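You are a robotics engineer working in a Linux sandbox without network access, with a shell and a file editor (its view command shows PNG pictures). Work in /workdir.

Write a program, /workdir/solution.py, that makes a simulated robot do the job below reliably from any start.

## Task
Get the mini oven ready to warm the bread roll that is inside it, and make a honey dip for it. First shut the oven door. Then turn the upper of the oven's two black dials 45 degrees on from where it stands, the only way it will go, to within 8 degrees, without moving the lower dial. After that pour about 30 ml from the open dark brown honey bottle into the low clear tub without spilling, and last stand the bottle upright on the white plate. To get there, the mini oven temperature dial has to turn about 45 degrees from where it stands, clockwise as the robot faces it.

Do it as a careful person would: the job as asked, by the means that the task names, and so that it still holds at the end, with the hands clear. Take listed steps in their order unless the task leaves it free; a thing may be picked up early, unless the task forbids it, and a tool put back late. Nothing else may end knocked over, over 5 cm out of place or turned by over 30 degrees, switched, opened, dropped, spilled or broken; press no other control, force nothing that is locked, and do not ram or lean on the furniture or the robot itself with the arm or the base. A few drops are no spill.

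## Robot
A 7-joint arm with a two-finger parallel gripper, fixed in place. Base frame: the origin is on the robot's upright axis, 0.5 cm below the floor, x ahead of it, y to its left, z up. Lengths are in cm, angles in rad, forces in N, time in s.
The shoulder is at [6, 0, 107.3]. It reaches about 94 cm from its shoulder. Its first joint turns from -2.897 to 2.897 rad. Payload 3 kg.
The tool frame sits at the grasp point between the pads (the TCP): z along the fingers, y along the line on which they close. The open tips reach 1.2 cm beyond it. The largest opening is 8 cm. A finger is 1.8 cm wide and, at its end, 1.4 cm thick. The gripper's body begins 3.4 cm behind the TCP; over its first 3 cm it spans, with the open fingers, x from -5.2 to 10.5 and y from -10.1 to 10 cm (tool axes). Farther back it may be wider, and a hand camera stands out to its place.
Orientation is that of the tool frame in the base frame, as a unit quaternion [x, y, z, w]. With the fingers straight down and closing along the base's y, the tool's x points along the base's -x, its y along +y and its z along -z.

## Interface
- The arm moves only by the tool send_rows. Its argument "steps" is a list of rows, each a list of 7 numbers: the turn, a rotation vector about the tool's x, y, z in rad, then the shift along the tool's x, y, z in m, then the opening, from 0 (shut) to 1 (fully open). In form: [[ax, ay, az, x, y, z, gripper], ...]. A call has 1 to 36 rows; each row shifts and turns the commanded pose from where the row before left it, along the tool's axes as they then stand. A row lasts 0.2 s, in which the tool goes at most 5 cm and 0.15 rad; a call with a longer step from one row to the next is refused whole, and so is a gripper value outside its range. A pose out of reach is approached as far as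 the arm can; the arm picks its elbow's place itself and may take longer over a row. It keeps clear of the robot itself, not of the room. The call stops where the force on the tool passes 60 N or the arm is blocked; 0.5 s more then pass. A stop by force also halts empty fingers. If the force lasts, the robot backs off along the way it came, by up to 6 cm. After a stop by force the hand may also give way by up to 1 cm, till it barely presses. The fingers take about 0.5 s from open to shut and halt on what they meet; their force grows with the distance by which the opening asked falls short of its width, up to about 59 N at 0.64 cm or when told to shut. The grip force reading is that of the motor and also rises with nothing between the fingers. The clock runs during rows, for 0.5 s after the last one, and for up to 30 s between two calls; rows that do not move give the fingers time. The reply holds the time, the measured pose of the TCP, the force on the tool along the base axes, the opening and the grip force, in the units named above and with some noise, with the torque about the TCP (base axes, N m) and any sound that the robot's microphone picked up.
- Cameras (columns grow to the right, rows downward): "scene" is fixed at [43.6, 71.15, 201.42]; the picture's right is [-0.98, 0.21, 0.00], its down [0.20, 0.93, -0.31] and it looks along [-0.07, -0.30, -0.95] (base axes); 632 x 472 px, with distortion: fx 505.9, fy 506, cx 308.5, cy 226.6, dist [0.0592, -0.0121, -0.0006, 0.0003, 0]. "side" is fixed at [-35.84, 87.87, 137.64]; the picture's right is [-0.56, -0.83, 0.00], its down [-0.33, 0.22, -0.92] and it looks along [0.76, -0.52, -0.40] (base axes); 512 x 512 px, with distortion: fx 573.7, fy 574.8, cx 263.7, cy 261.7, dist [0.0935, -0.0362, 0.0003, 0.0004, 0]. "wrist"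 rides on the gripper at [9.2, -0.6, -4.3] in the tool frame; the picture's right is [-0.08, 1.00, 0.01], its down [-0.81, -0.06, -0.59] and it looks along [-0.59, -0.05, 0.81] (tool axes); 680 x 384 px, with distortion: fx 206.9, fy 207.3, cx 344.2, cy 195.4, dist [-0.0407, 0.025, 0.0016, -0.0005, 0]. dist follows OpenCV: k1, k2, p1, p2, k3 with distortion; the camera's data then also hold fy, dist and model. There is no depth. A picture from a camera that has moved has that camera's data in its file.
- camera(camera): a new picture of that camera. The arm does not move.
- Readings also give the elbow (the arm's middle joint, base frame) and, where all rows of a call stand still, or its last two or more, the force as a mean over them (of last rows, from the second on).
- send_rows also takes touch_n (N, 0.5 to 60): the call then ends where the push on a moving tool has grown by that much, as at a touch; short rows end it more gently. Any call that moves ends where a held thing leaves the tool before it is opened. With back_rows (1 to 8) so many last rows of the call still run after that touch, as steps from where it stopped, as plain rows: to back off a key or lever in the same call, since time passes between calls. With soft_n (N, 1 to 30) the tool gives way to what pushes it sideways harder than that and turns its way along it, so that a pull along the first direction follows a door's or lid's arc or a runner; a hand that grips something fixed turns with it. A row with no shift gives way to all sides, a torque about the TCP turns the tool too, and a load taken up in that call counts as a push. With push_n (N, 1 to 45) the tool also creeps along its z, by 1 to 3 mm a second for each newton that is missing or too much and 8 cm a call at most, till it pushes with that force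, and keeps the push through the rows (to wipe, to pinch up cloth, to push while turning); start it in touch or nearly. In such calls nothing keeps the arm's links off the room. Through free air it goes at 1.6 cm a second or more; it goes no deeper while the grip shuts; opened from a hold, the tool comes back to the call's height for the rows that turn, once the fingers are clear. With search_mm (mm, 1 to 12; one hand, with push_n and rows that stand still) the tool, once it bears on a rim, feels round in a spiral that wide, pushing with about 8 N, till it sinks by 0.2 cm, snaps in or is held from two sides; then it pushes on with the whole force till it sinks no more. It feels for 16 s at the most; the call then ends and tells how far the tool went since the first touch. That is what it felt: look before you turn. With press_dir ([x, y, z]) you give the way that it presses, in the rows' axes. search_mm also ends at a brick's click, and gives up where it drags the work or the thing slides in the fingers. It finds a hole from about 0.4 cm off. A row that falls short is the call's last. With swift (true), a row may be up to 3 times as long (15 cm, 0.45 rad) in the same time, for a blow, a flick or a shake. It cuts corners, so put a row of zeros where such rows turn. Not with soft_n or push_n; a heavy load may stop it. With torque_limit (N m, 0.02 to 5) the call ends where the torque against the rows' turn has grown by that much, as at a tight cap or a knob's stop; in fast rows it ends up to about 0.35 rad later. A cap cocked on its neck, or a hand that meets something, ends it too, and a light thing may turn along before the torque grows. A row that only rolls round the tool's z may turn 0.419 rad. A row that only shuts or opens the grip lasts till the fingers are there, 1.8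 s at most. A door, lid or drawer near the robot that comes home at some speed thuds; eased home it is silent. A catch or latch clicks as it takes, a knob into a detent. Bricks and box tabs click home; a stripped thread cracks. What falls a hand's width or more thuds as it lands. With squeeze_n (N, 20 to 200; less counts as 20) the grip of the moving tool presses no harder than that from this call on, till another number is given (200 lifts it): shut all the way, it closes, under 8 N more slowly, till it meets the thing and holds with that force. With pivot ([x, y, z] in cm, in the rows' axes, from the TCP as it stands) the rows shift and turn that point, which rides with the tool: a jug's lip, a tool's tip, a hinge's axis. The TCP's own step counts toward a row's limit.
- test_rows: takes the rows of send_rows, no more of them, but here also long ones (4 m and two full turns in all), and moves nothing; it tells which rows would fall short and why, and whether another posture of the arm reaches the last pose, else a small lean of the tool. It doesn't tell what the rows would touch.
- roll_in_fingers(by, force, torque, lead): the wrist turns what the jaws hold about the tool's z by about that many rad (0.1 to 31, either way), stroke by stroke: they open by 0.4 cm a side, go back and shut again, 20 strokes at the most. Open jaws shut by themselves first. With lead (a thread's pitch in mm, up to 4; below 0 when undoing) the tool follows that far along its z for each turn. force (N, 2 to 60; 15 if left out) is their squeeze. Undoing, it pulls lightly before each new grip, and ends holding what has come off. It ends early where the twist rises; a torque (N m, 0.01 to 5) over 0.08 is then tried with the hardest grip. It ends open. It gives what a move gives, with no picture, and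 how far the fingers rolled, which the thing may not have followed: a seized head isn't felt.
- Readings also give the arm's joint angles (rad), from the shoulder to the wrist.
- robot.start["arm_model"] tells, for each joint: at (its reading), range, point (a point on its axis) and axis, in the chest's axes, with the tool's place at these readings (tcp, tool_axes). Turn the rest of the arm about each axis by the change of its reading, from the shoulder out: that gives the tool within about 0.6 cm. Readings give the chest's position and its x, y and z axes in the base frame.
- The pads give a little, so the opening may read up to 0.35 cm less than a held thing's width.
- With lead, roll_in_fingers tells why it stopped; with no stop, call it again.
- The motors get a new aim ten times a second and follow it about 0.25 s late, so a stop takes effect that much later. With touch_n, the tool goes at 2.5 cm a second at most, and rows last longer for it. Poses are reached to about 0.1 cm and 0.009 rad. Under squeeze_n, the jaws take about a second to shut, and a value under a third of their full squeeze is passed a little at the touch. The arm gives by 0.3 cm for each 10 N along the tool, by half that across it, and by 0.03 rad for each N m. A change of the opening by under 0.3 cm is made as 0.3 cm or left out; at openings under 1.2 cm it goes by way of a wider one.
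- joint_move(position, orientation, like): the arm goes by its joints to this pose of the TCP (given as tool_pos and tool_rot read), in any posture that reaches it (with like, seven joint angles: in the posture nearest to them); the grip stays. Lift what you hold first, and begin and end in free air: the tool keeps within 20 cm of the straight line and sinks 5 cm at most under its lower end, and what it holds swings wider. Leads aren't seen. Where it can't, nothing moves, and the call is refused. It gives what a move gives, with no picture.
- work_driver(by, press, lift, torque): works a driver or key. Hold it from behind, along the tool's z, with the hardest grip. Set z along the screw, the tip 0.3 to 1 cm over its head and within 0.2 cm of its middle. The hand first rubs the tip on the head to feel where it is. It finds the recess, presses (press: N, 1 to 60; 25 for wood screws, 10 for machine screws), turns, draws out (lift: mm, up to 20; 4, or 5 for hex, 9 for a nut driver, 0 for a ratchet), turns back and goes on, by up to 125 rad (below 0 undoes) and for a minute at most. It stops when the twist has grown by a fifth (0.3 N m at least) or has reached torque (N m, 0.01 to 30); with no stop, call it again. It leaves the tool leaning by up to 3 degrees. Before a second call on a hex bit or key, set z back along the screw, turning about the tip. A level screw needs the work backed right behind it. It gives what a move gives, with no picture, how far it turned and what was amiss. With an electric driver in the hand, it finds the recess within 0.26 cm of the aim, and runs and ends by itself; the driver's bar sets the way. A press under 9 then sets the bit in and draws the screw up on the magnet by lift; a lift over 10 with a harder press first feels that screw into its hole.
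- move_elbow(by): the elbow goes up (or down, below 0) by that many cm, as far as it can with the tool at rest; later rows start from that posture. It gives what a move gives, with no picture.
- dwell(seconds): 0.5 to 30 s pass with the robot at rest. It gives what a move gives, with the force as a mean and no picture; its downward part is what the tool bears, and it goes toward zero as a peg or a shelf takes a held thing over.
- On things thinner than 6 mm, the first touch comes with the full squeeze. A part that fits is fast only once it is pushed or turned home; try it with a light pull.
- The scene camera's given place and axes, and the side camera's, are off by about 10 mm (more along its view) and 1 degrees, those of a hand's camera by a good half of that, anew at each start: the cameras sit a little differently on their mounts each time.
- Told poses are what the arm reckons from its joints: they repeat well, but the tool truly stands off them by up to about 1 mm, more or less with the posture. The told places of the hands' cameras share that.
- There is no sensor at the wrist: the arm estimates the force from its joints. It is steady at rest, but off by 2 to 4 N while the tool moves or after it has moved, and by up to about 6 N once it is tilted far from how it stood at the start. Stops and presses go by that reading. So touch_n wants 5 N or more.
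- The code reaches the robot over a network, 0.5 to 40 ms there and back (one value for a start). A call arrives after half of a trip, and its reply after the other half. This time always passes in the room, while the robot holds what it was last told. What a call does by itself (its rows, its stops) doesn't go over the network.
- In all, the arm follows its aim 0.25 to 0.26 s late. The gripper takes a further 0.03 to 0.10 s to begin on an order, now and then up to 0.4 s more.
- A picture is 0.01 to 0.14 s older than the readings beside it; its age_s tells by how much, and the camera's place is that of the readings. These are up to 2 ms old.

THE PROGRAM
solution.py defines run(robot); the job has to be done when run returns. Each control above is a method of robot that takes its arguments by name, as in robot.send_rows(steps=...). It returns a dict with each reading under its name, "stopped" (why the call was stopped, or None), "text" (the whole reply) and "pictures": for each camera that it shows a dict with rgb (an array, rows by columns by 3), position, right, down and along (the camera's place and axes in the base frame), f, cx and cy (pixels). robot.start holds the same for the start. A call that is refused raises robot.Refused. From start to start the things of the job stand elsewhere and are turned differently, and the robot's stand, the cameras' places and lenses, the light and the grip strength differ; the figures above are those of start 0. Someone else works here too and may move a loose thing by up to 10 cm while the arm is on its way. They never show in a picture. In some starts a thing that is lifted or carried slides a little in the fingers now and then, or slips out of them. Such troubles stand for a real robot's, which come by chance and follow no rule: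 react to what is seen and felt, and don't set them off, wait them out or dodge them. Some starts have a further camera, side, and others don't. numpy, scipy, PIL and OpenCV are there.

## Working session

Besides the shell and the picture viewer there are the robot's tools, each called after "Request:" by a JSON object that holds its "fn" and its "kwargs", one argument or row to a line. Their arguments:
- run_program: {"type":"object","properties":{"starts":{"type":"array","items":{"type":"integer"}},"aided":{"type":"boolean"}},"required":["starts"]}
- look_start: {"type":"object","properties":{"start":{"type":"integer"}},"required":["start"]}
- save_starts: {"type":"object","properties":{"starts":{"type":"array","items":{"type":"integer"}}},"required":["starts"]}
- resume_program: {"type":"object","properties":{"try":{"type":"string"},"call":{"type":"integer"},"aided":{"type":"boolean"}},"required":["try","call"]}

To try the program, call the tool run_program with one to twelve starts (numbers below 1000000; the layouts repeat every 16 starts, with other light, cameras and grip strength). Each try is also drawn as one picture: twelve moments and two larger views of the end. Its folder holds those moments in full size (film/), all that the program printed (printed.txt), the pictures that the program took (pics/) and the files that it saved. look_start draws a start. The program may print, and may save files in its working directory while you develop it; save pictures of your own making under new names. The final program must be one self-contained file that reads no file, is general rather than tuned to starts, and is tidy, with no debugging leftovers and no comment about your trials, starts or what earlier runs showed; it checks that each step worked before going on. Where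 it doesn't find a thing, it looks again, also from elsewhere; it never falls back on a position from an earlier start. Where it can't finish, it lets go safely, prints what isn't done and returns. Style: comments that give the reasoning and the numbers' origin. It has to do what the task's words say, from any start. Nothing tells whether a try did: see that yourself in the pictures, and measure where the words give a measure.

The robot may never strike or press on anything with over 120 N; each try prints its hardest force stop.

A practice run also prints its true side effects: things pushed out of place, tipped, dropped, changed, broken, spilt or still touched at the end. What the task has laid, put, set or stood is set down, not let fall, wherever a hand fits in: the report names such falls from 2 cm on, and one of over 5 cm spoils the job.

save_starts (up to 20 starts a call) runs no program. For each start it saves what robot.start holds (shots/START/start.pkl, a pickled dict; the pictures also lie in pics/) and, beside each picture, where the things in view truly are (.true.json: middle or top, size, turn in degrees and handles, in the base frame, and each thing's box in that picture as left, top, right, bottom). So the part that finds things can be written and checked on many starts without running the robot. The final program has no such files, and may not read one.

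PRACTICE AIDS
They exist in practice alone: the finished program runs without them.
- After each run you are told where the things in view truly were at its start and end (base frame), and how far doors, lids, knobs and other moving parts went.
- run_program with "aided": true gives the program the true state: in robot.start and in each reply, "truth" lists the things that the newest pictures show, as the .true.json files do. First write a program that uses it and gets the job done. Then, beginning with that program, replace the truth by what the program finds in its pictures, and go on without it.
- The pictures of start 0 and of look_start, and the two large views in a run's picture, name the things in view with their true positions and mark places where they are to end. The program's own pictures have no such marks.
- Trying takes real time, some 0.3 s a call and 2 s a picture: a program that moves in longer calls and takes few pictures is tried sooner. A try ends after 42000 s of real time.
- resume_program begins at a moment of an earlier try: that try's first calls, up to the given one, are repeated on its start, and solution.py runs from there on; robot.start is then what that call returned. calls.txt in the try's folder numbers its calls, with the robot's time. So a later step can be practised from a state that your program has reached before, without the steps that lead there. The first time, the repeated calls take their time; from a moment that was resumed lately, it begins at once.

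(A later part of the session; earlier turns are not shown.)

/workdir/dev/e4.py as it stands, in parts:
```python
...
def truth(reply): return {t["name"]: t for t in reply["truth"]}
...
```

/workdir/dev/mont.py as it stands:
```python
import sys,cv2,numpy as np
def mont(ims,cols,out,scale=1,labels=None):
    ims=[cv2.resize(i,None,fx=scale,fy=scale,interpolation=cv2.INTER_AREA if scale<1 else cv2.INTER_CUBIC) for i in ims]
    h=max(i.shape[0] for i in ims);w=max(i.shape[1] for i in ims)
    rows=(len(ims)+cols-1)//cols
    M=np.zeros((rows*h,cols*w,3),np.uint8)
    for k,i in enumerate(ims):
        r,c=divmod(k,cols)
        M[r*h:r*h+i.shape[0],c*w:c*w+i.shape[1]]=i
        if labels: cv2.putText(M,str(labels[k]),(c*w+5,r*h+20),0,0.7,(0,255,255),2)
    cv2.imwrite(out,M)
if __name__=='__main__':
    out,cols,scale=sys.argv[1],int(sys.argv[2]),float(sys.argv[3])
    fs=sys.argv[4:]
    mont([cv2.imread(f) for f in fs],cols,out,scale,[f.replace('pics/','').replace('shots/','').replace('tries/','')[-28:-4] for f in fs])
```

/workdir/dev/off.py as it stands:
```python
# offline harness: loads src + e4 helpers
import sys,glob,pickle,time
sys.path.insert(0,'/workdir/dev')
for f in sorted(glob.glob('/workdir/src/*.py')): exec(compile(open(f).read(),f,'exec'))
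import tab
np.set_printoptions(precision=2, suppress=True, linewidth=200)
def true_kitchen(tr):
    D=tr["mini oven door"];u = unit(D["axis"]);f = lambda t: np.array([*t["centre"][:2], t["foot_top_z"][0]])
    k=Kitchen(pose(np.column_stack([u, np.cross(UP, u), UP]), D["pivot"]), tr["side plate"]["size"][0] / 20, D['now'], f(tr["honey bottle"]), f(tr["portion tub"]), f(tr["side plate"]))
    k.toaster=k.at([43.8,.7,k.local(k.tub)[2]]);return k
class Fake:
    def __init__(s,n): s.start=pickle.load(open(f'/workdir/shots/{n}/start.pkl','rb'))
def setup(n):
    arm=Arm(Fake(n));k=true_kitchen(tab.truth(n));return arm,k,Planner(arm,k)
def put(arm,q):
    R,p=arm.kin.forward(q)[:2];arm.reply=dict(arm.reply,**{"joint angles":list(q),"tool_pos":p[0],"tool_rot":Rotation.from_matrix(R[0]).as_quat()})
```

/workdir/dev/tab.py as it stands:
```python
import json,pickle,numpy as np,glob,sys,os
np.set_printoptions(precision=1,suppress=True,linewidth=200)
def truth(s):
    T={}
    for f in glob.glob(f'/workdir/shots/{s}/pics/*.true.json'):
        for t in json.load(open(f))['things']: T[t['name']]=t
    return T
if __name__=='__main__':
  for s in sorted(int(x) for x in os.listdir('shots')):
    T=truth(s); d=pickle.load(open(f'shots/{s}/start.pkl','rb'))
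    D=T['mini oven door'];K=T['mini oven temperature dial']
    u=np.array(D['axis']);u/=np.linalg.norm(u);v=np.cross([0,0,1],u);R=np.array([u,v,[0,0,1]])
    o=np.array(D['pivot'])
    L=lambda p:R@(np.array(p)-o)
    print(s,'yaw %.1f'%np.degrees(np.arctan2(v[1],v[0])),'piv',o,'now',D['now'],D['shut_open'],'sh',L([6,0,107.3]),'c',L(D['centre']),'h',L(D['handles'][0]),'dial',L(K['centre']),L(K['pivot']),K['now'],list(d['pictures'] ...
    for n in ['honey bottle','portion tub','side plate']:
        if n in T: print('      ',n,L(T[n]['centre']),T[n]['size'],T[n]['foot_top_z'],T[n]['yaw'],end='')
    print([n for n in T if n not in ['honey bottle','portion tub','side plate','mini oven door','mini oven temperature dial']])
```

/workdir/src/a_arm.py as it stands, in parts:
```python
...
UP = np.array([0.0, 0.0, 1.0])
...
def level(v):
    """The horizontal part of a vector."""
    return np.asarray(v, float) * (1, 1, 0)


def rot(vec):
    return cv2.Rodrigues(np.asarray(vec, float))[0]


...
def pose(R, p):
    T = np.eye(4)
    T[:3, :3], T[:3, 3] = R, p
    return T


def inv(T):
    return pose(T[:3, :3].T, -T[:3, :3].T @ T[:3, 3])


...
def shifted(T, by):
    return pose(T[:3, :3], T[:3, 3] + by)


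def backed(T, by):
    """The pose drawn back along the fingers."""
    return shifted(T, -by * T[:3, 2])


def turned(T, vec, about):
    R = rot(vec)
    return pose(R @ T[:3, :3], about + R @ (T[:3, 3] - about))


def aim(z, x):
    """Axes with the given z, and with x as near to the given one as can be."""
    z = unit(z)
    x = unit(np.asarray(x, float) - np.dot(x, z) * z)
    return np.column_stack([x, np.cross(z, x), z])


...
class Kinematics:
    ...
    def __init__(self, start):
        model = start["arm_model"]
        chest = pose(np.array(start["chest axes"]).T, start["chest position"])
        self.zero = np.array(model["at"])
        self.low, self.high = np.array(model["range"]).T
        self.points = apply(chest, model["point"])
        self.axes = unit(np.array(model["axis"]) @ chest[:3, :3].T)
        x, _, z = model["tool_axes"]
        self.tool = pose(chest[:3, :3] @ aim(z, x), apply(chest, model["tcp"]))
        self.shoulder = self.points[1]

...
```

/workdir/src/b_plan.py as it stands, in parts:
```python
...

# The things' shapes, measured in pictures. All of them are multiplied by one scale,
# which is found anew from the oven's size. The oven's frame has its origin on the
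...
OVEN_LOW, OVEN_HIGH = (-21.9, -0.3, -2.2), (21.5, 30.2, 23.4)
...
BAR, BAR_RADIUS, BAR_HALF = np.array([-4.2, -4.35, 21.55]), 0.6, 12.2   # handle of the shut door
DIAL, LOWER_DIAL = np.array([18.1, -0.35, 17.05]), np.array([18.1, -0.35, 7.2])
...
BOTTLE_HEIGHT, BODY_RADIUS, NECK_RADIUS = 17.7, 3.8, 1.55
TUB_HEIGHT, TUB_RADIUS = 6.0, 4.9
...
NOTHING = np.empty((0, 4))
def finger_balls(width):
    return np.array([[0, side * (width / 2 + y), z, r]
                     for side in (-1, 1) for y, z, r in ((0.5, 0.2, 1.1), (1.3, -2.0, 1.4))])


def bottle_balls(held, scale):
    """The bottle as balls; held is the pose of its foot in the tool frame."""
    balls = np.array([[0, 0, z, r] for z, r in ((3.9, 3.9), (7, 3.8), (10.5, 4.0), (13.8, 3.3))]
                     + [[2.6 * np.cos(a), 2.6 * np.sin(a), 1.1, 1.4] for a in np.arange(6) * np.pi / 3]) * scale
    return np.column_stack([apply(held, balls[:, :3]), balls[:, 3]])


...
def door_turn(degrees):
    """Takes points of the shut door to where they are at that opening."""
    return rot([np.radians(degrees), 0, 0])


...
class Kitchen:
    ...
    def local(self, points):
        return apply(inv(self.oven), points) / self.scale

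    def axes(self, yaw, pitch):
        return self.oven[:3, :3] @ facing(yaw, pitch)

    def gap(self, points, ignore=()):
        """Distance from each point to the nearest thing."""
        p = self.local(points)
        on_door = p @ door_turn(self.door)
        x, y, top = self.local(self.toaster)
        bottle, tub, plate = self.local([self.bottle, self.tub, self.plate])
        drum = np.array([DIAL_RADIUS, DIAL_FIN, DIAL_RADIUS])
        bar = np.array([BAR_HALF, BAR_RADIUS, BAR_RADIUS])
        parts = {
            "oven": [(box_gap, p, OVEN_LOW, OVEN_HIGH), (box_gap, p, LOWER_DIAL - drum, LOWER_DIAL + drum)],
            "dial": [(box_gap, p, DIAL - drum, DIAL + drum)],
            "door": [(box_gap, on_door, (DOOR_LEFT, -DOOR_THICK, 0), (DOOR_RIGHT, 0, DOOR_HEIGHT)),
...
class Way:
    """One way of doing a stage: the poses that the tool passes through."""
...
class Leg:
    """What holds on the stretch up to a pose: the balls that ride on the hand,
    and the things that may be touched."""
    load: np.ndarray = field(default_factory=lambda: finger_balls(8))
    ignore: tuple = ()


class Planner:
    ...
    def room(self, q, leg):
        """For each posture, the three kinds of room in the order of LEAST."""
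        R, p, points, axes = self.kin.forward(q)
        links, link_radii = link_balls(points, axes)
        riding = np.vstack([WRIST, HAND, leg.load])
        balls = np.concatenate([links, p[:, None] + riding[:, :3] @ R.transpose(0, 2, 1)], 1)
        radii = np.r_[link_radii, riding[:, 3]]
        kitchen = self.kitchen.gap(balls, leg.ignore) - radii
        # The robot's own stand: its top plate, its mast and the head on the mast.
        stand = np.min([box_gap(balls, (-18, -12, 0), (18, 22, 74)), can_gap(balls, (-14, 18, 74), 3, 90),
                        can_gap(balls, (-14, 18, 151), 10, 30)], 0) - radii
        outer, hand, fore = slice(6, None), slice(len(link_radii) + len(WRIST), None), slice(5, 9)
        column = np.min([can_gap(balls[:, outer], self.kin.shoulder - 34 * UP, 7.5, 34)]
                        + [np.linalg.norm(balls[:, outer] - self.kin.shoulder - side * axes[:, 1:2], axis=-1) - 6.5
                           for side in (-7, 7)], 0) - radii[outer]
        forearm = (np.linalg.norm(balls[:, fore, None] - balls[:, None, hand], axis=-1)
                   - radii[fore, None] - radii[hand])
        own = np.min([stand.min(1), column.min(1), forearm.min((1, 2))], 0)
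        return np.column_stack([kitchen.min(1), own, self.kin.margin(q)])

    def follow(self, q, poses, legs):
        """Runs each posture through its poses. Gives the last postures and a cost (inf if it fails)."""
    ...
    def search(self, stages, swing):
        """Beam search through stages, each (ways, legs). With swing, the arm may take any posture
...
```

```bash
cd /workdir && cat > dev/p5.py <<'E'
exec(open('/workdir/dev/off.py').read())
import os
np.set_printoptions(precision=1)
for n in sorted((int(x) for x in os.listdir('shots')),key=lambda n:(n%16,n)):
    T=tab.truth(n)
    try: arm,k,P=setup(n)
    except Exception as e: print(n,e);continue
    print(n,'%.3f'%k.scale,k.oven[:3,3],k.local(k.bottle),k.local(k.tub),k.local(k.plate)[:2],k.local(T['mini oven temperature dial']['centre']),np.array(T['honey bottle']['size'])/k.scale,np.array(T['portion tub']['size'])/k.scale,k.door,T['mini oven temperature dial']['now'])
E
python dev/p5.py
```

```text
0 1.025 [26.9 74.9 87.9] [24.7 -9.6 -2.2] [ 39.7 -10.2   1.7] [66.   2.5] [18.1 -1.4 17. ] [ 7.8  7.6 17.7] [10.   9.8  6. ] 88.0 0.0
16 1.025 [26.9 74.9 87.9] [24.7 -9.6 -2.2] [ 39.8 -10.2   1.7] [66.1  2.4] [18.2 -1.4 17. ] [ 7.8  7.6 17.7] [10.   9.8  6. ] 88.0 -0.0
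1 1.000 [35.6 67.3 91.9] [ 26.9 -11.3  -2.2] [ 41.5 -10.   -4.6] [67.4 -0.9] [18.2 -1.4 17. ] [ 7.8  7.6 17.7] [10.   9.8  6. ] 88.0 0.0
17 1.000 [35.6 67.3 91.9] [ 26.9 -11.3  -2.2] [ 41.5 -10.   -4.6] [67.4 -0.9] [18.2 -1.4 17. ] [ 7.8  7.6 17.7] [10.   9.8  6. ] 88.0 -0.0
2 1.000 [18.1 69.4 85.6] [21.9 -5.7 -2.2] [49.  -3.5  1.7] [66.2  1.6] [18.2 -1.5 17. ] [ 7.8  7.6 17.7] [10.   9.8  6. ] 88.0 -0.0
18 1.000 [18.2 69.3 85.6] [21.7 -5.7 -2.2] [48.9 -3.5  1.7] [66.1  1.6] [18.1 -1.4 17. ] [ 7.8  7.6 17.7] [10.   9.8  6. ] 88.0 -0.0
3 1.000 [70.1 31.  86.2] [26.  -6.6 -2.2] [ 41.7 -10.    1.8] [64.1 -1. ] [18.2 -1.4 17.1] [ 7.8  7.6 17.7] [10.   9.8  6. ] 88.0 -0.0
19 1.000 [70.1 31.  86.2] [26.  -6.6 -2.2] [ 41.7 -10.    1.8] [64.1 -1. ] [18.2 -1.4 17.1] [ 7.8  7.6 17.7] [10.   9.8  6. ] 88.0 0.0
4 1.000 [19.6 69.  92.1] [ 25.  -11.3  -2.2] [ 46.  -12.3  -5.1] [65.3 -1.8] [18.1 -1.4 17.1] [ 7.8  7.6 17.7] [10.   9.8  6. ] 88.0 -0.0
20 1.000 [19.6 69.  92.1] [ 25.  -11.3  -2.2] [ 46.  -12.3  -5.1] [65.3 -1.8] [18.1 -1.4 17.1] [ 7.8  7.6 17.7] [10.   9.8  6. ] 88.0 -0.0
5 0.975 [24.9 70.8 85.1] [ 18.3 -12.   -2.3] [ 45.7 -11.1   0.7] [66.4 -1.1] [18.2 -1.4 17. ] [ 7.8  7.6 17.7] [10.1  9.7  6.1] 88.0 0.0
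21 0.975 [24.9 70.8 85.1] [ 18.3 -12.   -2.3] [ 45.7 -11.1   0.7] [66.6 -1. ] [18.2 -1.4 17. ] [ 7.8  7.6 17.7] [10.1  9.7  6.1] 88.0 -0.0
6 0.975 [18.  77.9 82.1] [18.9 -6.9 -2.3] [45.  -8.9  1.7] [64.5  5.4] [18.1 -1.5 17. ] [ 7.8  7.6 17.6] [9.9 9.7 6.1] 88.0 -0.0
22 0.975 [18.  77.9 82.1] [18.9 -6.9 -2.3] [45.  -8.9  1.7] [64.5  5.4] [18.1 -1.5 17. ] [ 7.8  7.6 17.6] [9.9 9.7 6.1] 88.0 0.0
38 0.975 [18.  77.9 82.1] [18.9 -6.9 -2.3] [45.  -8.9  1.7] [64.5  5.4] [18.1 -1.5 17. ] [ 7.8  7.6 17.6] [9.9 9.7 6.1] 88.0 -0.0
54 0.975 [18.  77.9 82.1] [18.9 -6.9 -2.3] [45.  -8.9  1.7] [64.5  5.4] [18.1 -1.5 17. ] [ 7.8  7.6 17.6] [9.9 9.7 6.1] 88.0 -0.0
7 1.030 [46.6 60.8 88.3] [26.1  2.9 -2.2] [45.3 -9.2  1.7] [65.6  0.9] [18.1 -1.4 17. ] [ 7.8  7.6 17.7] [10.   9.7  6. ] 88.0 -0.0
23 1.030 [46.6 60.8 88.3] [26.1  2.9 -2.2] [45.3 -9.2  1.7] [65.6  0.9] [18.1 -1.4 17. ] [ 7.8  7.6 17.7] [10.   9.7  6. ] 88.0 -0.0
39 1.030 [46.6 60.8 88.3] [26.1  2.9 -2.2] [45.3 -9.2  1.7] [65.6  0.9] [18.1 -1.4 17. ] [ 7.8  7.6 17.7] [10.   9.7  6. ] 88.0 0.0
55 1.030 [46.6 60.8 88.3] [26.1  2.9 -2.2] [45.3 -9.2  1.7] [65.6  0.9] [18.1 -1.4 17. ] [ 7.8  7.6 17.7] [10.   9.7  6. ] 88.0 -0.0
71 1.030 [46.6 60.8 88.3] [26.1  2.9 -2.2] [45.3 -9.2  1.7] [65.6  0.9] [18.1 -1.4 17. ] [ 7.8  7.6 17.7] [10.   9.7  6. ] 88.0 -0.0
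8 0.975 [21.1 72.9 83.9] [25.8 -7.8 -2.3] [45.9 -5.6  1.6] [65.4 -0.8] [18.1 -1.5 17. ] [ 7.8  7.6 17.7] [10.1  9.7  6.1] 88.0 -0.0
24 0.975 [21.1 72.9 83.9] [25.8 -7.8 -2.3] [45.9 -5.6  1.6] [65.4 -0.8] [18.1 -1.5 17. ] [ 7.8  7.6 17.7] [10.1  9.7  6.1] 88.0 -0.0
9 1.000 [33.2 71.4 85.6] [ 22.1 -10.2  -2.2] [ 50.3 -11.3   1.8] [65.7 -1.1] [18.1 -1.4 17.1] [ 7.8  7.6 17.7] [10.   9.8  6. ] 88.0 0.0
25 1.000 [33.2 71.4 85.6] [ 22.1 -10.2  -2.2] [ 50.3 -11.3   1.8] [65.7 -1.1] [18.1 -1.4 17.1] [ 7.8  7.6 17.7] [10.   9.8  6. ] 88.0 0.0
10 0.985 [30.1 69.3 86.7] [17.7 -8.1 -2.2] [38.4 -9.5 -0.5] [68.3 -6.6] [18.2 -1.5 17.1] [ 7.8  7.6 17.7] [9.9 9.7 6. ] 88.0 0.0
26 0.985 [30.1 69.3 86.7] [17.7 -8.1 -2.2] [38.4 -9.5 -0.5] [68.3 -6.6] [18.2 -1.5 17.1] [ 7.8  7.6 17.7] [9.9 9.7 6. ] 88.0 -0.0
42 0.985 [30.1 69.3 86.7] [17.7 -8.1 -2.2] [38.4 -9.5 -0.5] [68.3 -6.6] [18.2 -1.5 17.1] [ 7.8  7.6 17.7] [9.9 9.7 6. ] 88.0 -0.0
11 0.970 [33.5 67.8 82.9] [27.9 -2.8 -2.3] [ 42.  -10.6   1.6] [66.   2.8] [18.2 -1.4 17. ] [ 7.8  7.6 17.7] [10.   9.8  6.1] 88.0 -0.0
27 0.970 [33.5 67.8 82.9] [27.9 -2.8 -2.3] [ 41.9 -10.5   1.6] [66.   2.8] [18.2 -1.4 17. ] [ 7.8  7.6 17.7] [10.   9.8  6.1] 88.0 -0.0
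12 1.000 [24.6 68.5 86.5] [26.4 -1.2 -2.2] [46.2 -7.5 -0.1] [65.2 -2.5] [18.2 -1.5 17.1] [ 7.8  7.6 17.7] [10.   9.8  6. ] 88.0 -0.0
28 1.000 [24.6 68.5 86.5] [26.4 -1.2 -2.2] [46.2 -7.5 -0.1] [65.2 -2.5] [18.2 -1.5 17.1] [ 7.8  7.6 17.7] [10.   9.8  6. ] 88.0 -0.0
13 1.020 [31.8 68.5 87.5] [24.  -7.6 -2.3] [42.  -5.6  1.8] [65.9  3.5] [18.1 -1.4 17.1] [ 7.8  7.6 17.7] [10.   9.7  6.1] 88.0 0.0
29 1.020 [31.8 68.5 87.5] [24.  -7.6 -2.3] [42.  -5.6  1.8] [65.9  3.5] [18.1 -1.4 17.1] [ 7.8  7.6 17.7] [10.   9.7  6.1] 88.0 -0.0
14 0.980 [26.8 73.9 84.5] [26.  -4.2 -2.2] [43.  -8.1  1.7] [64.8 -8.4] [18.1 -1.4 17. ] [ 7.8  7.7 17.7] [10.   9.8  6. ] 88.0 0.0
30 0.980 [26.8 73.9 84.5] [26.  -4.2 -2.2] [43.  -8.1  1.7] [64.8 -8.4] [18.1 -1.4 17. ] [ 7.8  7.7 17.7] [10.   9.8  6. ] 88.0 0.0
15 0.985 [36.4 66.4 91.7] [26.5  0.6 -2.2] [41.7 -6.6 -5.9] [65.1 -0.8] [18.1 -1.4 17. ] [ 7.8  7.6 17.7] [9.9 9.7 6. ] 88.0 -0.0
31 0.985 [36.4 66.4 91.7] [26.5  0.6 -2.2] [41.7 -6.6 -5.9] [65.1 -0.8] [18.1 -1.4 17. ] [ 7.8  7.6 17.7] [9.9 9.7 6. ] 88.0 0.0
47 0.985 [36.4 66.4 91.7] [26.5  0.6 -2.2] [41.7 -6.6 -5.9] [65.1 -0.8] [18.1 -1.4 17. ] [ 7.8  7.6 17.7] [9.9 9.7 6. ] 88.0 -0.0
63 0.985 [36.4 66.4 91.7] [26.5  0.7 -2.2] [41.7 -6.6 -5.9] [65.1 -0.8] [18.1 -1.4 17. ] [ 7.8  7.6 17.7] [9.9 9.7 6. ] 88.0 0.0
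```

```bash
cd /workdir && cut -c1-160 runs/005_start0/printed.txt | grep -v '^    '; python dev/mont.py viz/a.png 3 0.85 $(ls runs/005_start0/pics/*wrist.png | sed -n '2,13p')
```

```text
best 52 [ 1.11 -0.4  -0.11  2.39 -1.19  0.3  -1.85] 0.5878308610178156 135.061823866627
pre 8.9 [-1.84, 1.12, 0.91] [-0.14, -0.01, 0.03] 7.99 
G 14.4 [0.05, 1.04, 1.07] [-0.14, 0.11, 0.05] 7.99 
[ 0.01 -0.05 -0.11]
closed 18.2 [-0.23, 0.05, 1.6] [-0.28, 0.06, 0.05] 3.26 
up 22.8 [-0.76, 0.93, -6.64] [-0.07, 0.03, 0.02] 3.26 
70 30.6 [0.8, -1.99, -4.38] [1.04, 0.32, 0.21] 3.26 
78 [-4.9, -4.89, -4.93, -4.95, -4.94, -4.99, -5.0, -5.02]
80 [-1.83, -1.83, -1.83, -1.83, -1.82, -1.81, -1.85, -1.86]
82 [-2.52, -2.5, -2.46, -2.43, -2.45, -2.46, -2.45, -2.43]
84 [-4.02, -4.02, -4.06, -4.05, -4.05, -4.05, -4.03, -4.02]
86 [-4.55, -4.49, -4.45, -4.48, -4.5, -4.51, -4.51, -4.51]
88 [-4.27, -4.16, -4.16, -4.14, -4.11, -4.14, -4.13, -4.13]
90 [-1.57, -1.38, -1.33, -1.34, -1.37, -1.34, -1.33, -1.33]
92 [-2.3, -2.22, -2.1, -2.1, -2.11, -2.09, -2.1, -2.12]
94 [-3.17, -3.0, -2.98, -2.98, -2.98, -2.95, -2.94, -2.94]
back 155.7 [0.39, 1.04, -4.09] [-0.08, 0.13, 0.08] 3.25 
```

View /workdir/viz/a.png

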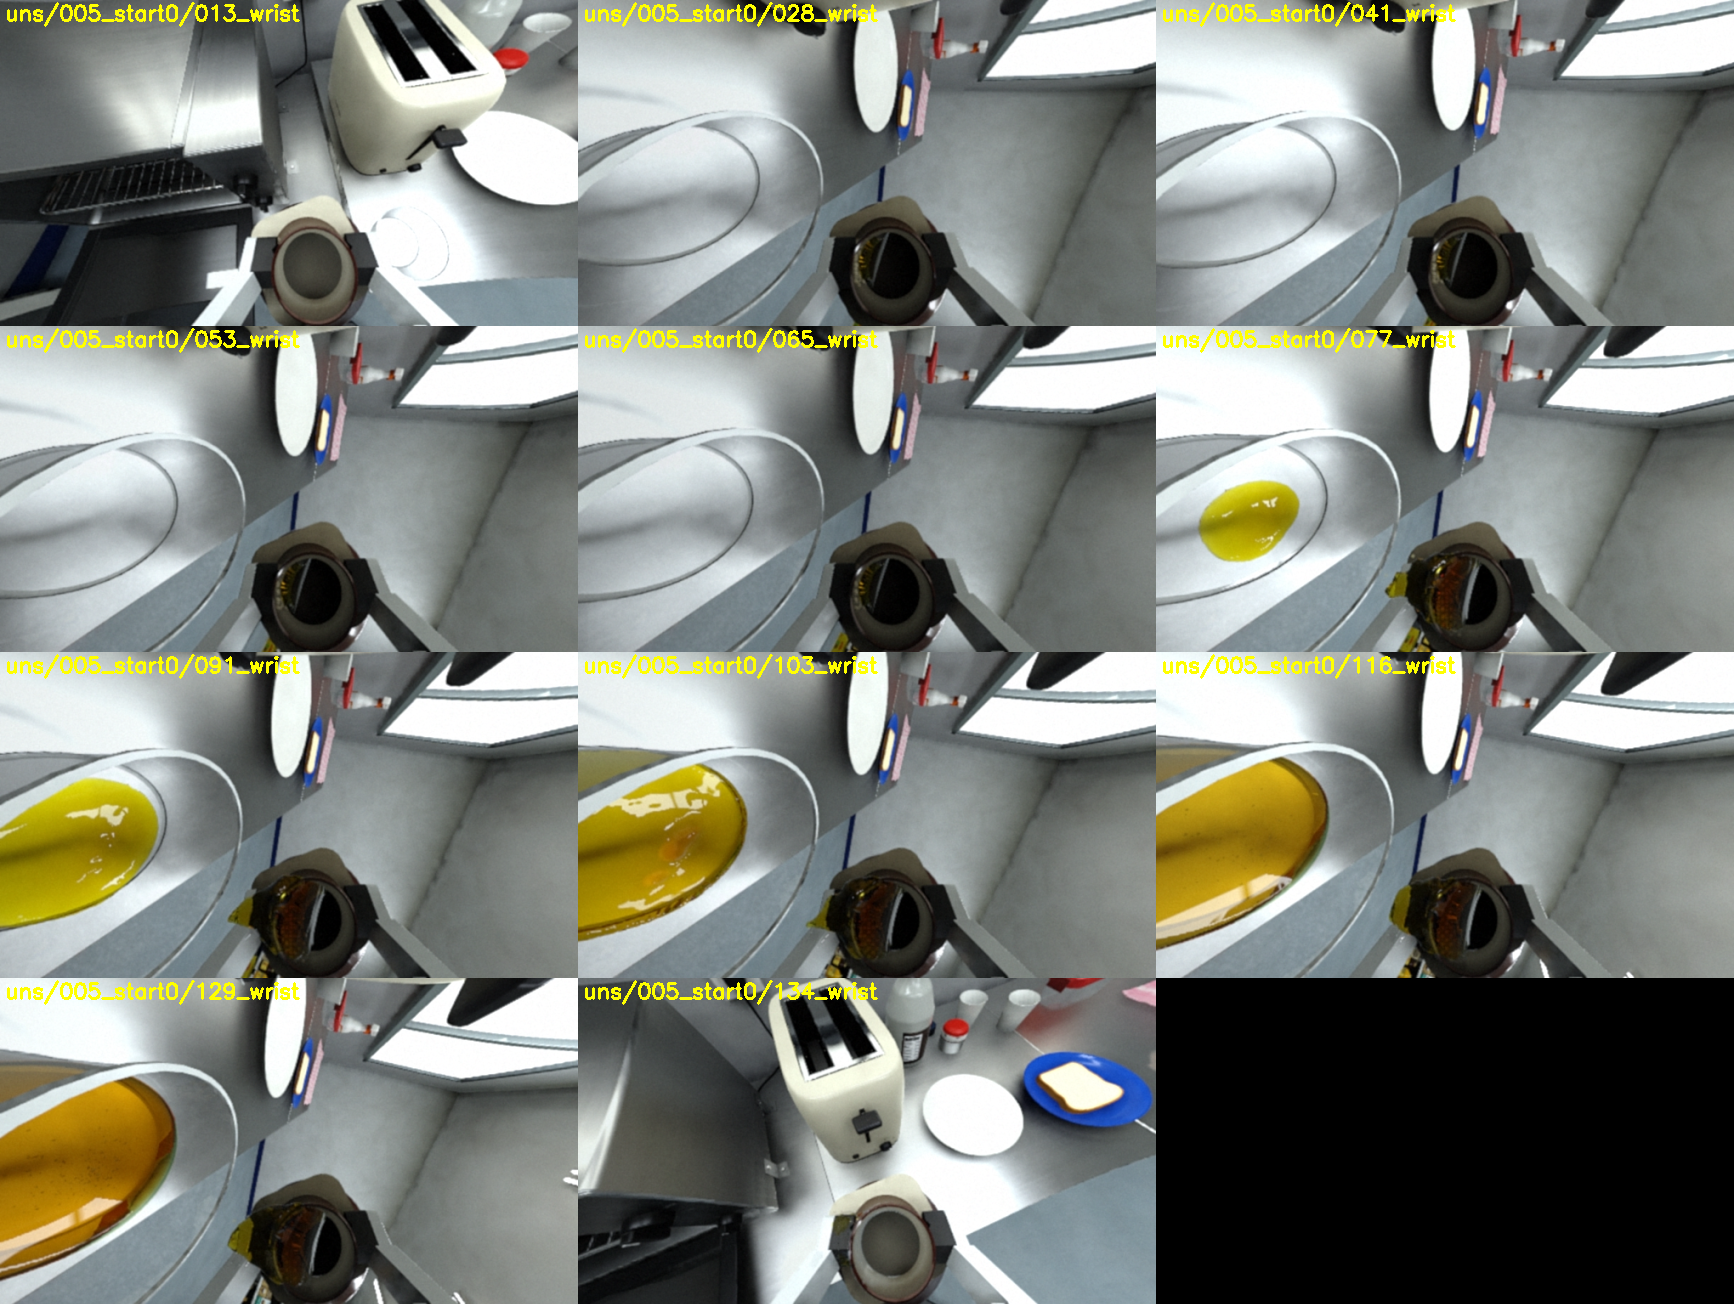

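```bash
cd /workdir
python - <<'E'
import re
p='src/b_plan.py';s=open(p).read()
s=s.replace('''    def gap(self, points, ignore=()):
        """Distance from each point to the nearest thing."""
        p = self.local(points)
        on_door = p @ door_turn(self.door)''','''    def gap(self, points, ignore=(), door=None):
        """Distance from each point to the nearest thing."""
        p = self.local(points)
        on_door = p @ door_turn(self.door if door is None else door)''')
s=s.replace('''    and the things that may be touched."""
    load: np.ndarray = field(default_factory=lambda: finger_balls(8))
    ignore: tuple = ()
''','''    the things that may be touched, and the door's opening if it has changed by then."""
    load: np.ndarray = field(default_factory=lambda: finger_balls(8))
    ignore: tuple = ()
    door: float = None
''')
s=s.replace("self.kitchen.gap(balls, leg.ignore) - radii","self.kitchen.gap(balls, leg.ignore, leg.door) - radii")
open(p,'w').write(s)
E
cat > src/d_ways.py <<'E'

# ---------------------------------------------------------------- ways of doing each stage

def view_stage(k, camera, target, distance, yaw, dip):
    """The hand camera looks at the target from about that distance and direction."""
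    ways = []
    squint = np.degrees(np.arccos(camera[2, 2]))
    for swing, steeper, farther in itertools.product((0, -15, 15, -30, 30, -50, 50), (0, 12, 25), (0, 8)):
        R = k.axes(yaw + swing, dip + steeper - squint)
        place = target - R @ (camera[:3, 3] + (distance + farther) * camera[:3, 2])
        ways.append(Way([pose(R, place)], 0.015 * abs(swing) + 0.02 * steeper + 0.04 * farther))
    return ways, [Leg()]


def door_stage(k):
    """The shut fingers go under the handle like a fork and carry it along its arc. They dip
    more and more, so that they end up pushing it, and the hand stays off the glass."""
    def under_bar(angle, yaw, pitch, along):
        R = k.axes(0, pitch) @ rot([np.radians(yaw), 0, 0])
        return pose(R, k.at(door_turn(angle) @ BAR + (along, 0, 0)) - R @ [0.9 + BAR_RADIUS, 0, -0.8])

    ways = []
    angles = np.linspace(k.door, 0, 15)
    inward = k.oven[:3, 1]
    for (yaw, along), pitch in itertools.product(((-8, -7), (0, 0), (0, 7), (12, 8), (22, 8)), (5, 15, 25)):
        arc = [under_bar(a, yaw, np.interp(a, (20, 88), (45, pitch)), along) for a in angles]
        below = shifted(arc[0], -2 * arc[0][:3, 0])
        out = shifted(below, -7 * inward)
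        away = shifted(arc[-1], -6 * inward)
        ways.append(Way([shifted(out, 14 * UP), out, below, *arc, away, shifted(away, 8 * UP)],
                        0.02 * abs(yaw) + 0.01 * abs(pitch - 10) + 0.01 * abs(along), (yaw, along, pitch)))
    tips = finger_balls(0)
    return ways, [Leg(tips)] * 3 + [Leg(NOTHING, door=a) for a in angles] + [Leg(NOTHING, door=0)] * 2


def dial_stage(k, sweep):
    """The pads take the dial's round drum, so the hand may come from any side and slant,
    as long as it closes across the dial's axis. It then turns about that axis."""
    axis, centre = k.oven[:3, 1], k.at(DIAL)
    ways = []
    for roll, slant in itertools.product(range(-180, 180, 15), range(-40, 41, 10)):
        # The nearest corner of the finger tips stays 0.3 cm off the drum's foot.
        stand_off = 1.2 * np.cos(np.radians(slant)) + 0.9 * abs(np.sin(np.radians(slant))) + 0.3
        grip = turned(pose(k.axes(0, slant), centre - stand_off * axis), axis * np.radians(roll), centre)
        end = turned(grip, axis * np.radians(sweep), centre)
        if grip[2, 2] < 0.01:
            ways.append(Way([shifted(backed(grip, 6), 6 * UP), backed(grip, 3), grip,
                             end, backed(end, 3), shifted(backed(end, 6), 6 * UP)], 0.005 * abs(slant), (roll, slant)))
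    tips = finger_balls(DIAL_OPENING)
    return ways, [Leg(tips), Leg(tips, ("dial",))] + [Leg(NOTHING, ("dial",))] * 3 + [Leg(tips, ("dial",))]


DIAL_OPENING = 5.0


@dataclass
class Grip:
    """A hold on the bottle's neck. The body is nearly as wide as the jaws open, and held
    there it would fill the hand camera's view."""
    pitch: float
    opening: float = 7.0
    short: float = 0.0      # the TCP stops this far before the bottle's axis
    flipped: bool = False   # camera underneath

    def tool(self, k, foot, yaw):
        """The tool's pose when the bottle stands at foot."""
        # The neck is straight for 2.8 cm: the fingers' lowest corner goes down to there,
        # which leaves as much neck as can be between them and the honey.
        below_lip = 2.8 * k.scale - 1.2 * np.sin(np.radians(self.pitch)) - 0.9 * np.cos(np.radians(self.pitch))
        place = foot + (BOTTLE_HEIGHT * k.scale - below_lip) * UP - self.short * k.axes(yaw, 0)[:, 2]
        return pose(k.axes(yaw, self.pitch) @ rot([0, 0, np.pi * self.flipped]), place)

    def held(self, k):
        """The bottle's foot in the tool frame, with y ahead of the hand and z toward the mouth."""
        return inv(self.tool(k, k.bottle, 0)) @ pose(k.oven[:3, :3], k.bottle)


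def carry_height(k):
    """Of the bottle's foot: just over the tub."""
    return max(k.tub[2] + TUB_HEIGHT * k.scale, k.at(OVEN_LOW)[2]) + 2.5


def pick_stage(k, grip, height):
    """Takes the bottle, and brings its foot out in front of the oven at the given height."""
    x, y, z = k.local(k.bottle)
    out = k.at([x, min(y, PARKING[1] - 1), z]) + 1.5 * UP
    ways = []
    for yaw in range(-60, 91, 6):
        at = grip.tool(k, k.bottle, yaw)
        ways.append(Way([shifted(backed(at, 8), 10 * UP), shifted(backed(at, 5), UP), at, shifted(at, 1.5 * UP),
                         grip.tool(k, out, yaw), grip.tool(k, level(out) + height * UP, yaw)], 0, (grip, yaw)))
    tips, bottle = finger_balls(grip.opening), bottle_balls(grip.held(k), k.scale)
    return ways, ([Leg(tips)] * 2 + [Leg(tips, ("bottle",))]
                  + [Leg(bottle, ("bottle",))] * 3)


def tilted(k, held, upright, side, tilt, height, offset):
    """The tool's pose with the bottle tilted and its lip over the tub. The bottle tips
    sideways, toward a finger: that way the pads' faces bear it, and it can't swivel between
    them. A little of the tilt goes forward, which takes the hand's end off the tub."""
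    bottle = upright @ held[:3, :3]
    toward = np.array([side * np.cos(FORWARD), np.sin(FORWARD), 0])
    R = bottle @ rot(np.cross(UP, toward) * np.radians(tilt))
    lip = k.tub - offset * bottle[:, 1] + UP * np.interp(
        tilt, (0, 40, 70), (carry_height(k) - k.tub[2] + BOTTLE_HEIGHT * k.scale, 23, height))
    return pose(R, lip - R @ (NECK_RADIUS * toward + BOTTLE_HEIGHT * UP) * k.scale) @ inv(held)


FORWARD = np.radians(12)
PARKING = np.array([0, -10, OVEN_LOW[2]])
POUR_TILTS = (0, 20, 40, 55, 70, 88, 105, 88, 70, 55, 40, 20, 0)


def pour_stage(k, held):
    ways = []
    for yaw, side, (height, offset) in itertools.product(range(-75, 76, 15), (-1, 1), ((12.5, 1.5), (15.5, 1.0), (19, 0.5))):
        upright = k.oven[:3, :3] @ rot(UP * np.radians(yaw)) @ held[:3, :3].T
        ways.append(Way([tilted(k, held, upright, side, tilt, height, offset) for tilt in POUR_TILTS],
                        0.15 * (height - 12.5), (yaw, side, height, offset)))
    return ways, [Leg(bottle_balls(held, k.scale), ("bottle",))] * len(POUR_TILTS)


def place_stage(k, held, foot, height):
    """Carries the bottle over a spot, lowers it onto it, and takes the hand away."""
    ways = []
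    for yaw in range(-90, 91, 15):
        at = pose(k.oven[:3, :3] @ rot(UP * np.radians(yaw)), foot) @ inv(held)
        ways.append(Way([shifted(at, (height - foot[2]) * UP), shifted(at, 1.5 * UP), at,
                         shifted(backed(at, 4), UP), shifted(backed(at, 6), 10 * UP)], 0, yaw))
    bottle = bottle_balls(held, k.scale)
    return ways, ([Leg(bottle, ("bottle",)), Leg(bottle, ("bottle", "plate"))]
                  + [Leg(finger_balls(7), ("bottle",))] * 3)
E
cat > dev/p6.py <<'E'
exec(open('/workdir/dev/off.py').read())
np.set_printoptions(precision=1)
def least(P,q,way,legs):
    L=np.array([9,9,9.]);q=q[None]
    orig=P.room
    def room(q,leg):
        nonlocal L
        r=orig(q,leg);L=np.minimum(L,r[0]);return r
    P.room=room;q,c=P.follow(q,np.array([way.poses]),legs);P.room=orig;return q[0],L
def do(name,stagesets,swing=True):
    t=time.time();plans=sorted([p+(st[0][1],) for st in stagesets for p in P.search(st,swing)],key=lambda p:p[0])
    if not plans: print('   ',name,'NONE');return None
    c,q,w,legs=plans[0];q,L=least(P,q,w,legs);put(arm,q)
    if name[0]!='v': print('   ',name,'%.1fs %.2f'%(time.time()-t,c),L,str(w.detail).replace('Grip','').replace('pitch=','').replace('opening=','').replace('short=','').replace('flipped=',''))
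    return w
for n in map(int,sys.argv[1:]):
    arm,k,P=setup(n);print(n)
    p=arm.reply['pictures']['wrist'];cam=inv(arm.tool)@pose(aim(p['along'],p['right']),p['position'])
    V=lambda t,d,y,dip:do('view',[[view_stage(k,cam,t,d,y,dip)]])
    V(k.at([30,-5,5]),45,0,80);V(k.tub,30,-10,55);V(k.at([8,-5,8]),38,0,45)
    do('door',[[door_stage(k)]]);k.door=0
    V(k.at(DIAL),24,0,45)
    foot=k.at(PARKING);h=foot[2]+1.5
    w=do('pick',[[pick_stage(k,g,h),place_stage(k,g.held(k),foot,h)] for g in (Grip(10),Grip(30),Grip(5,4.4,.6),Grip(20,4.4,.6),Grip(70,5,0,True))])
    if w: do('park',[[place_stage(k,w.detail[0].held(k),foot,h)]],False)
    k.bottle=foot
    V(k.at(DIAL),24,0,45)
    do('dial',[[dial_stage(k,45)]])
    V(k.at(DIAL),24,0,45)
    h=carry_height(k)
    w=do('pick',[[pick_stage(k,g,h),pour_stage(k,g.held(k)),place_stage(k,g.held(k),k.plate+.5*UP,h)] for g in (Grip(10),)])
    if w:
        held=w.detail[0].held(k)
        do('pour',[[pour_stage(k,held),place_stage(k,held,k.plate+.5*UP,h)]],False)
        do('place',[[place_stage(k,held,k.plate+.5*UP,h)]],False)
E
(OMP_NUM_THREADS=1 python dev/p6.py 0 1 2 3 4 5 6 7 > /tmp/a.txt 2>&1 &  OMP_NUM_THREADS=1 python dev/p6.py 8 9 10 11 12 13 14 15 > /tmp/b.txt 2>&1; wait); cat /tmp/a.txt /tmp/b.txt
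```

```text
0
    door 1.0s 1.86 [1.1 4.4 0.6] (0, 0, 5)
    pick 5.3s 3.06 [1.1 5.4 0.4] ((5, 4.4, 0.6, False), -12)
    park 0.1s 1.49 [1.2 5.1 0.5] 0
    dial 0.8s 0.26 [2.6 5.9 0.3] (90, -10)
    pick 3.4s 4.85 [1.2 5.1 0.3] ((10, 7.0, 0.0, False), 12)
    pour 0.5s 3.33 [1.  5.1 0.7] (-60, -1, 12.5, 1.5)
    place 0.1s 1.42 [1.7 5.1 0.1] -30
1
    door 1.1s 1.73 [1.2 5.1 0.5] (0, 0, 5)
    pick 5.0s 2.96 [1.2 5.1 0.3] ((10, 7.0, 0.0, False), -12)
    park 0.1s 1.48 [1.2 5.1 0.5] 0
    dial 0.8s 0.31 [2.7 5.8 0.3] (90, -10)
    pick 3.0s 3.74 [1.2 4.5 0.4] ((10, 7.0, 0.0, False), 12)
    pour 0.4s 2.25 [1.3 5.1 0.5] (-45, -1, 12.5, 1.5)
    place 0.1s 0.81 [1.7 5.1 0.3] -45
2
    door 0.8s 1.80 [1.2 3.5 0.5] (0, 0, 5)
    pick NONE
    dial 0.8s 0.36 [2.5 5.9 0.3] (90, -20)
    pick 2.3s 7.19 [1.2 5.3 0.3] ((10, 7.0, 0.0, False), 12)
    pour 0.2s 5.68 [0.5 5.1 0.3] (-30, -1, 19, 0.5)
    place 0.1s 1.77 [1.1 5.2 0.3] -45
3
    door 1.2s 1.74 [1.2 5.1 0.4] (0, 0, 5)
    pick 5.3s 2.97 [1.2 5.1 0.4] ((5, 4.4, 0.6, False), -24)
    park 0.1s 1.47 [1.2 5.2 0.5] 0
    dial 0.8s 0.38 [2.5 5.9 0.3] (90, -20)
    pick 3.2s 3.95 [1.2 5.1 0.6] ((10, 7.0, 0.0, False), -6)
    pour 0.4s 2.43 [1.3 5.1 0.5] (-45, -1, 12.5, 1.5)
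    place 0.1s 1.00 [1.6 5.1 0.3] -45
4
    door 0.9s 2.04 [1.2 1.9 0.5] (0, 0, 5)
    pick 5.1s 2.99 [1.2 5.1 0.4] ((5, 4.4, 0.6, False), -36)
    park 0.1s 1.47 [1.2 4.3 0.5] -15
    dial 0.8s 0.34 [2.7 5.7 0.2] (90, -10)
    pick 2.9s 3.77 [1.2 5.1 0.4] ((10, 7.0, 0.0, False), 12)
    pour 0.4s 2.28 [1.3 5.1 0.3] (-45, -1, 12.5, 1.5)
    place 0.1s 0.84 [1.7 5.1 0.3] -45
5
    door 1.0s 1.56 [1.3 3.9 0.7] (0, 0, 5)
    pick 4.8s 3.02 [1.2 5.2 0.3] ((10, 7.0, 0.0, False), -6)
    park 0.1s 1.46 [1.2 5.4 0.3] 15
    dial 0.8s 0.20 [2.8 6.5 0.3] (60, 0)
    pick 3.2s 3.37 [1.2 5.2 0.4] ((10, 7.0, 0.0, False), 12)
    pour 0.4s 1.89 [1.5 5.1 0.4] (-45, -1, 12.5, 1.5)
    place 0.1s 0.81 [1.7 5.1 0.4] -45
6
    door 0.9s 1.56 [1.3 4.1 0.6] (0, 0, 5)
    pick 5.3s 4.21 [0.5 5.3 0.3] ((10, 7.0, 0.0, False), -6)
    park 0.1s 1.47 [1.2 5.1 0.4] 0
    dial 0.8s 0.23 [3.3 6.1 0.4] (105, -20)
    pick NONE
7
    door 1.2s 1.84 [1.1 5.1 0.7] (0, 0, 5)
    pick 3.4s 4.10 [0.7 5.4 0.4] ((70, 5, 0, True), 72)
    park 0.1s 1.52 [1.2 7.2 0.4] 15
    dial 0.9s 0.15 [2.7 8.1 0.6] (60, 0)
    pick NONE
8
    door 1.0s 1.57 [1.3 4.2 0.5] (0, 0, 5)
    pick 5.4s 3.04 [1.2 5.5 0.4] ((5, 4.4, 0.6, False), -18)
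    park 0.1s 1.46 [1.2 5.2 0.5] 0
    dial 0.8s 0.30 [2.6 6.1 0.4] (90, -20)
    pick 2.7s 3.37 [1.2 5.2 0.4] ((10, 7.0, 0.0, False), 6)
    pour 0.3s 1.89 [1.5 5.1 0.6] (-45, -1, 12.5, 1.5)
    place 0.1s 0.79 [1.7 5.1 0.4] -45
9
    door 1.0s 1.70 [1.2 4.5 0.7] (0, 0, 5)
    pick 5.2s 2.95 [1.2 5.3 0.4] ((10, 7.0, 0.0, False), -6)
    park 0.1s 1.48 [1.2 5.1 0.4] 0
    dial 0.8s 0.26 [2.8 6.  0.3] (60, 0)
    pick 3.2s 3.74 [1.2 5.2 0.4] ((10, 7.0, 0.0, False), 12)
    pour 0.4s 2.24 [1.3 5.1 0.5] (-45, -1, 12.5, 1.5)
    place 0.1s 0.81 [1.7 5.1 0.5] -45
10
    door 1.0s 1.62 [1.2 4.7 0.6] (0, 0, 5)
    pick 5.0s 2.99 [1.2 5.3 0.3] ((10, 7.0, 0.0, False), 0)
    park 0.1s 1.46 [1.2 5.3 0.3] 15
    dial 0.8s 0.25 [2.8 6.6 0.2] (60, 0)
    pick 3.4s 3.45 [1.2 5.2 0.4] ((10, 7.0, 0.0, False), 12)
    pour 0.5s 1.97 [1.5 5.1 0.5] (-45, -1, 12.5, 1.5)
    place 0.1s 0.79 [1.7 5.1 0.5] -75
11
    door 1.1s 1.55 [1.3 5.1 0.6] (0, 0, 5)
    pick 4.0s 4.41 [0.5 7.2 0.8] ((70, 5, 0, True), 90)
    park 0.1s 1.53 [1.2 5.1 0.7] 0
    dial 0.8s 0.32 [2.6 6.  0.4] (90, -20)
    pick NONE
12
    door 0.9s 1.79 [1.2 5.1 0.4] (0, 7, 5)
    pick 4.6s 3.41 [1.  5.1 0.4] ((20, 4.4, 0.6, False), -6)
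    park 0.1s 1.48 [1.2 5.1 0.4] 15
    dial 0.8s 0.19 [2.8 6.8 0.3] (60, 0)
    pick 2.9s 3.73 [1.2 5.1 0.5] ((10, 7.0, 0.0, False), 12)
    pour 0.3s 2.24 [1.3 5.1 0.4] (-45, -1, 12.5, 1.5)
    place 0.1s 0.81 [1.7 5.1 0.4] -45
13
    door 1.0s 1.84 [1.1 5.  0.6] (0, 0, 5)
    pick 5.2s 3.07 [1.1 5.1 0.4] ((10, 7.0, 0.0, False), -12)
    park 0.1s 1.48 [1.2 5.3 0.4] 15
    dial 0.8s 0.30 [2.7 6.7 0.2] (60, 0)
    pick NONE
14
    door 1.0s 1.60 [1.2 4.6 0.6] (0, 0, 5)
    pick 5.0s 3.01 [1.2 5.4 0.3] ((10, 7.0, 0.0, False), -12)
    park 0.1s 1.47 [1.2 5.1 0.4] 0
    dial 0.8s 0.31 [2.6 6.2 0.4] (90, -20)
    pick 3.1s 3.39 [1.2 5.2 0.4] ((10, 7.0, 0.0, False), 6)
    pour 0.4s 1.90 [1.5 5.1 0.7] (-60, -1, 12.5, 1.5)
    place 0.1s 0.78 [1.7 5.1 0.8] -75
15
    door 1.0s 1.64 [1.2 5.1 0.8] (0, 7, 5)
    pick 4.3s 3.32 [1.  5.1 0.3] ((20, 4.4, 0.6, False), 6)
    park 0.1s 1.48 [1.2 5.1 0.4] 15
    dial 0.9s 0.12 [2.8 8.1 0.6] (60, 0)
    pick NONE
```

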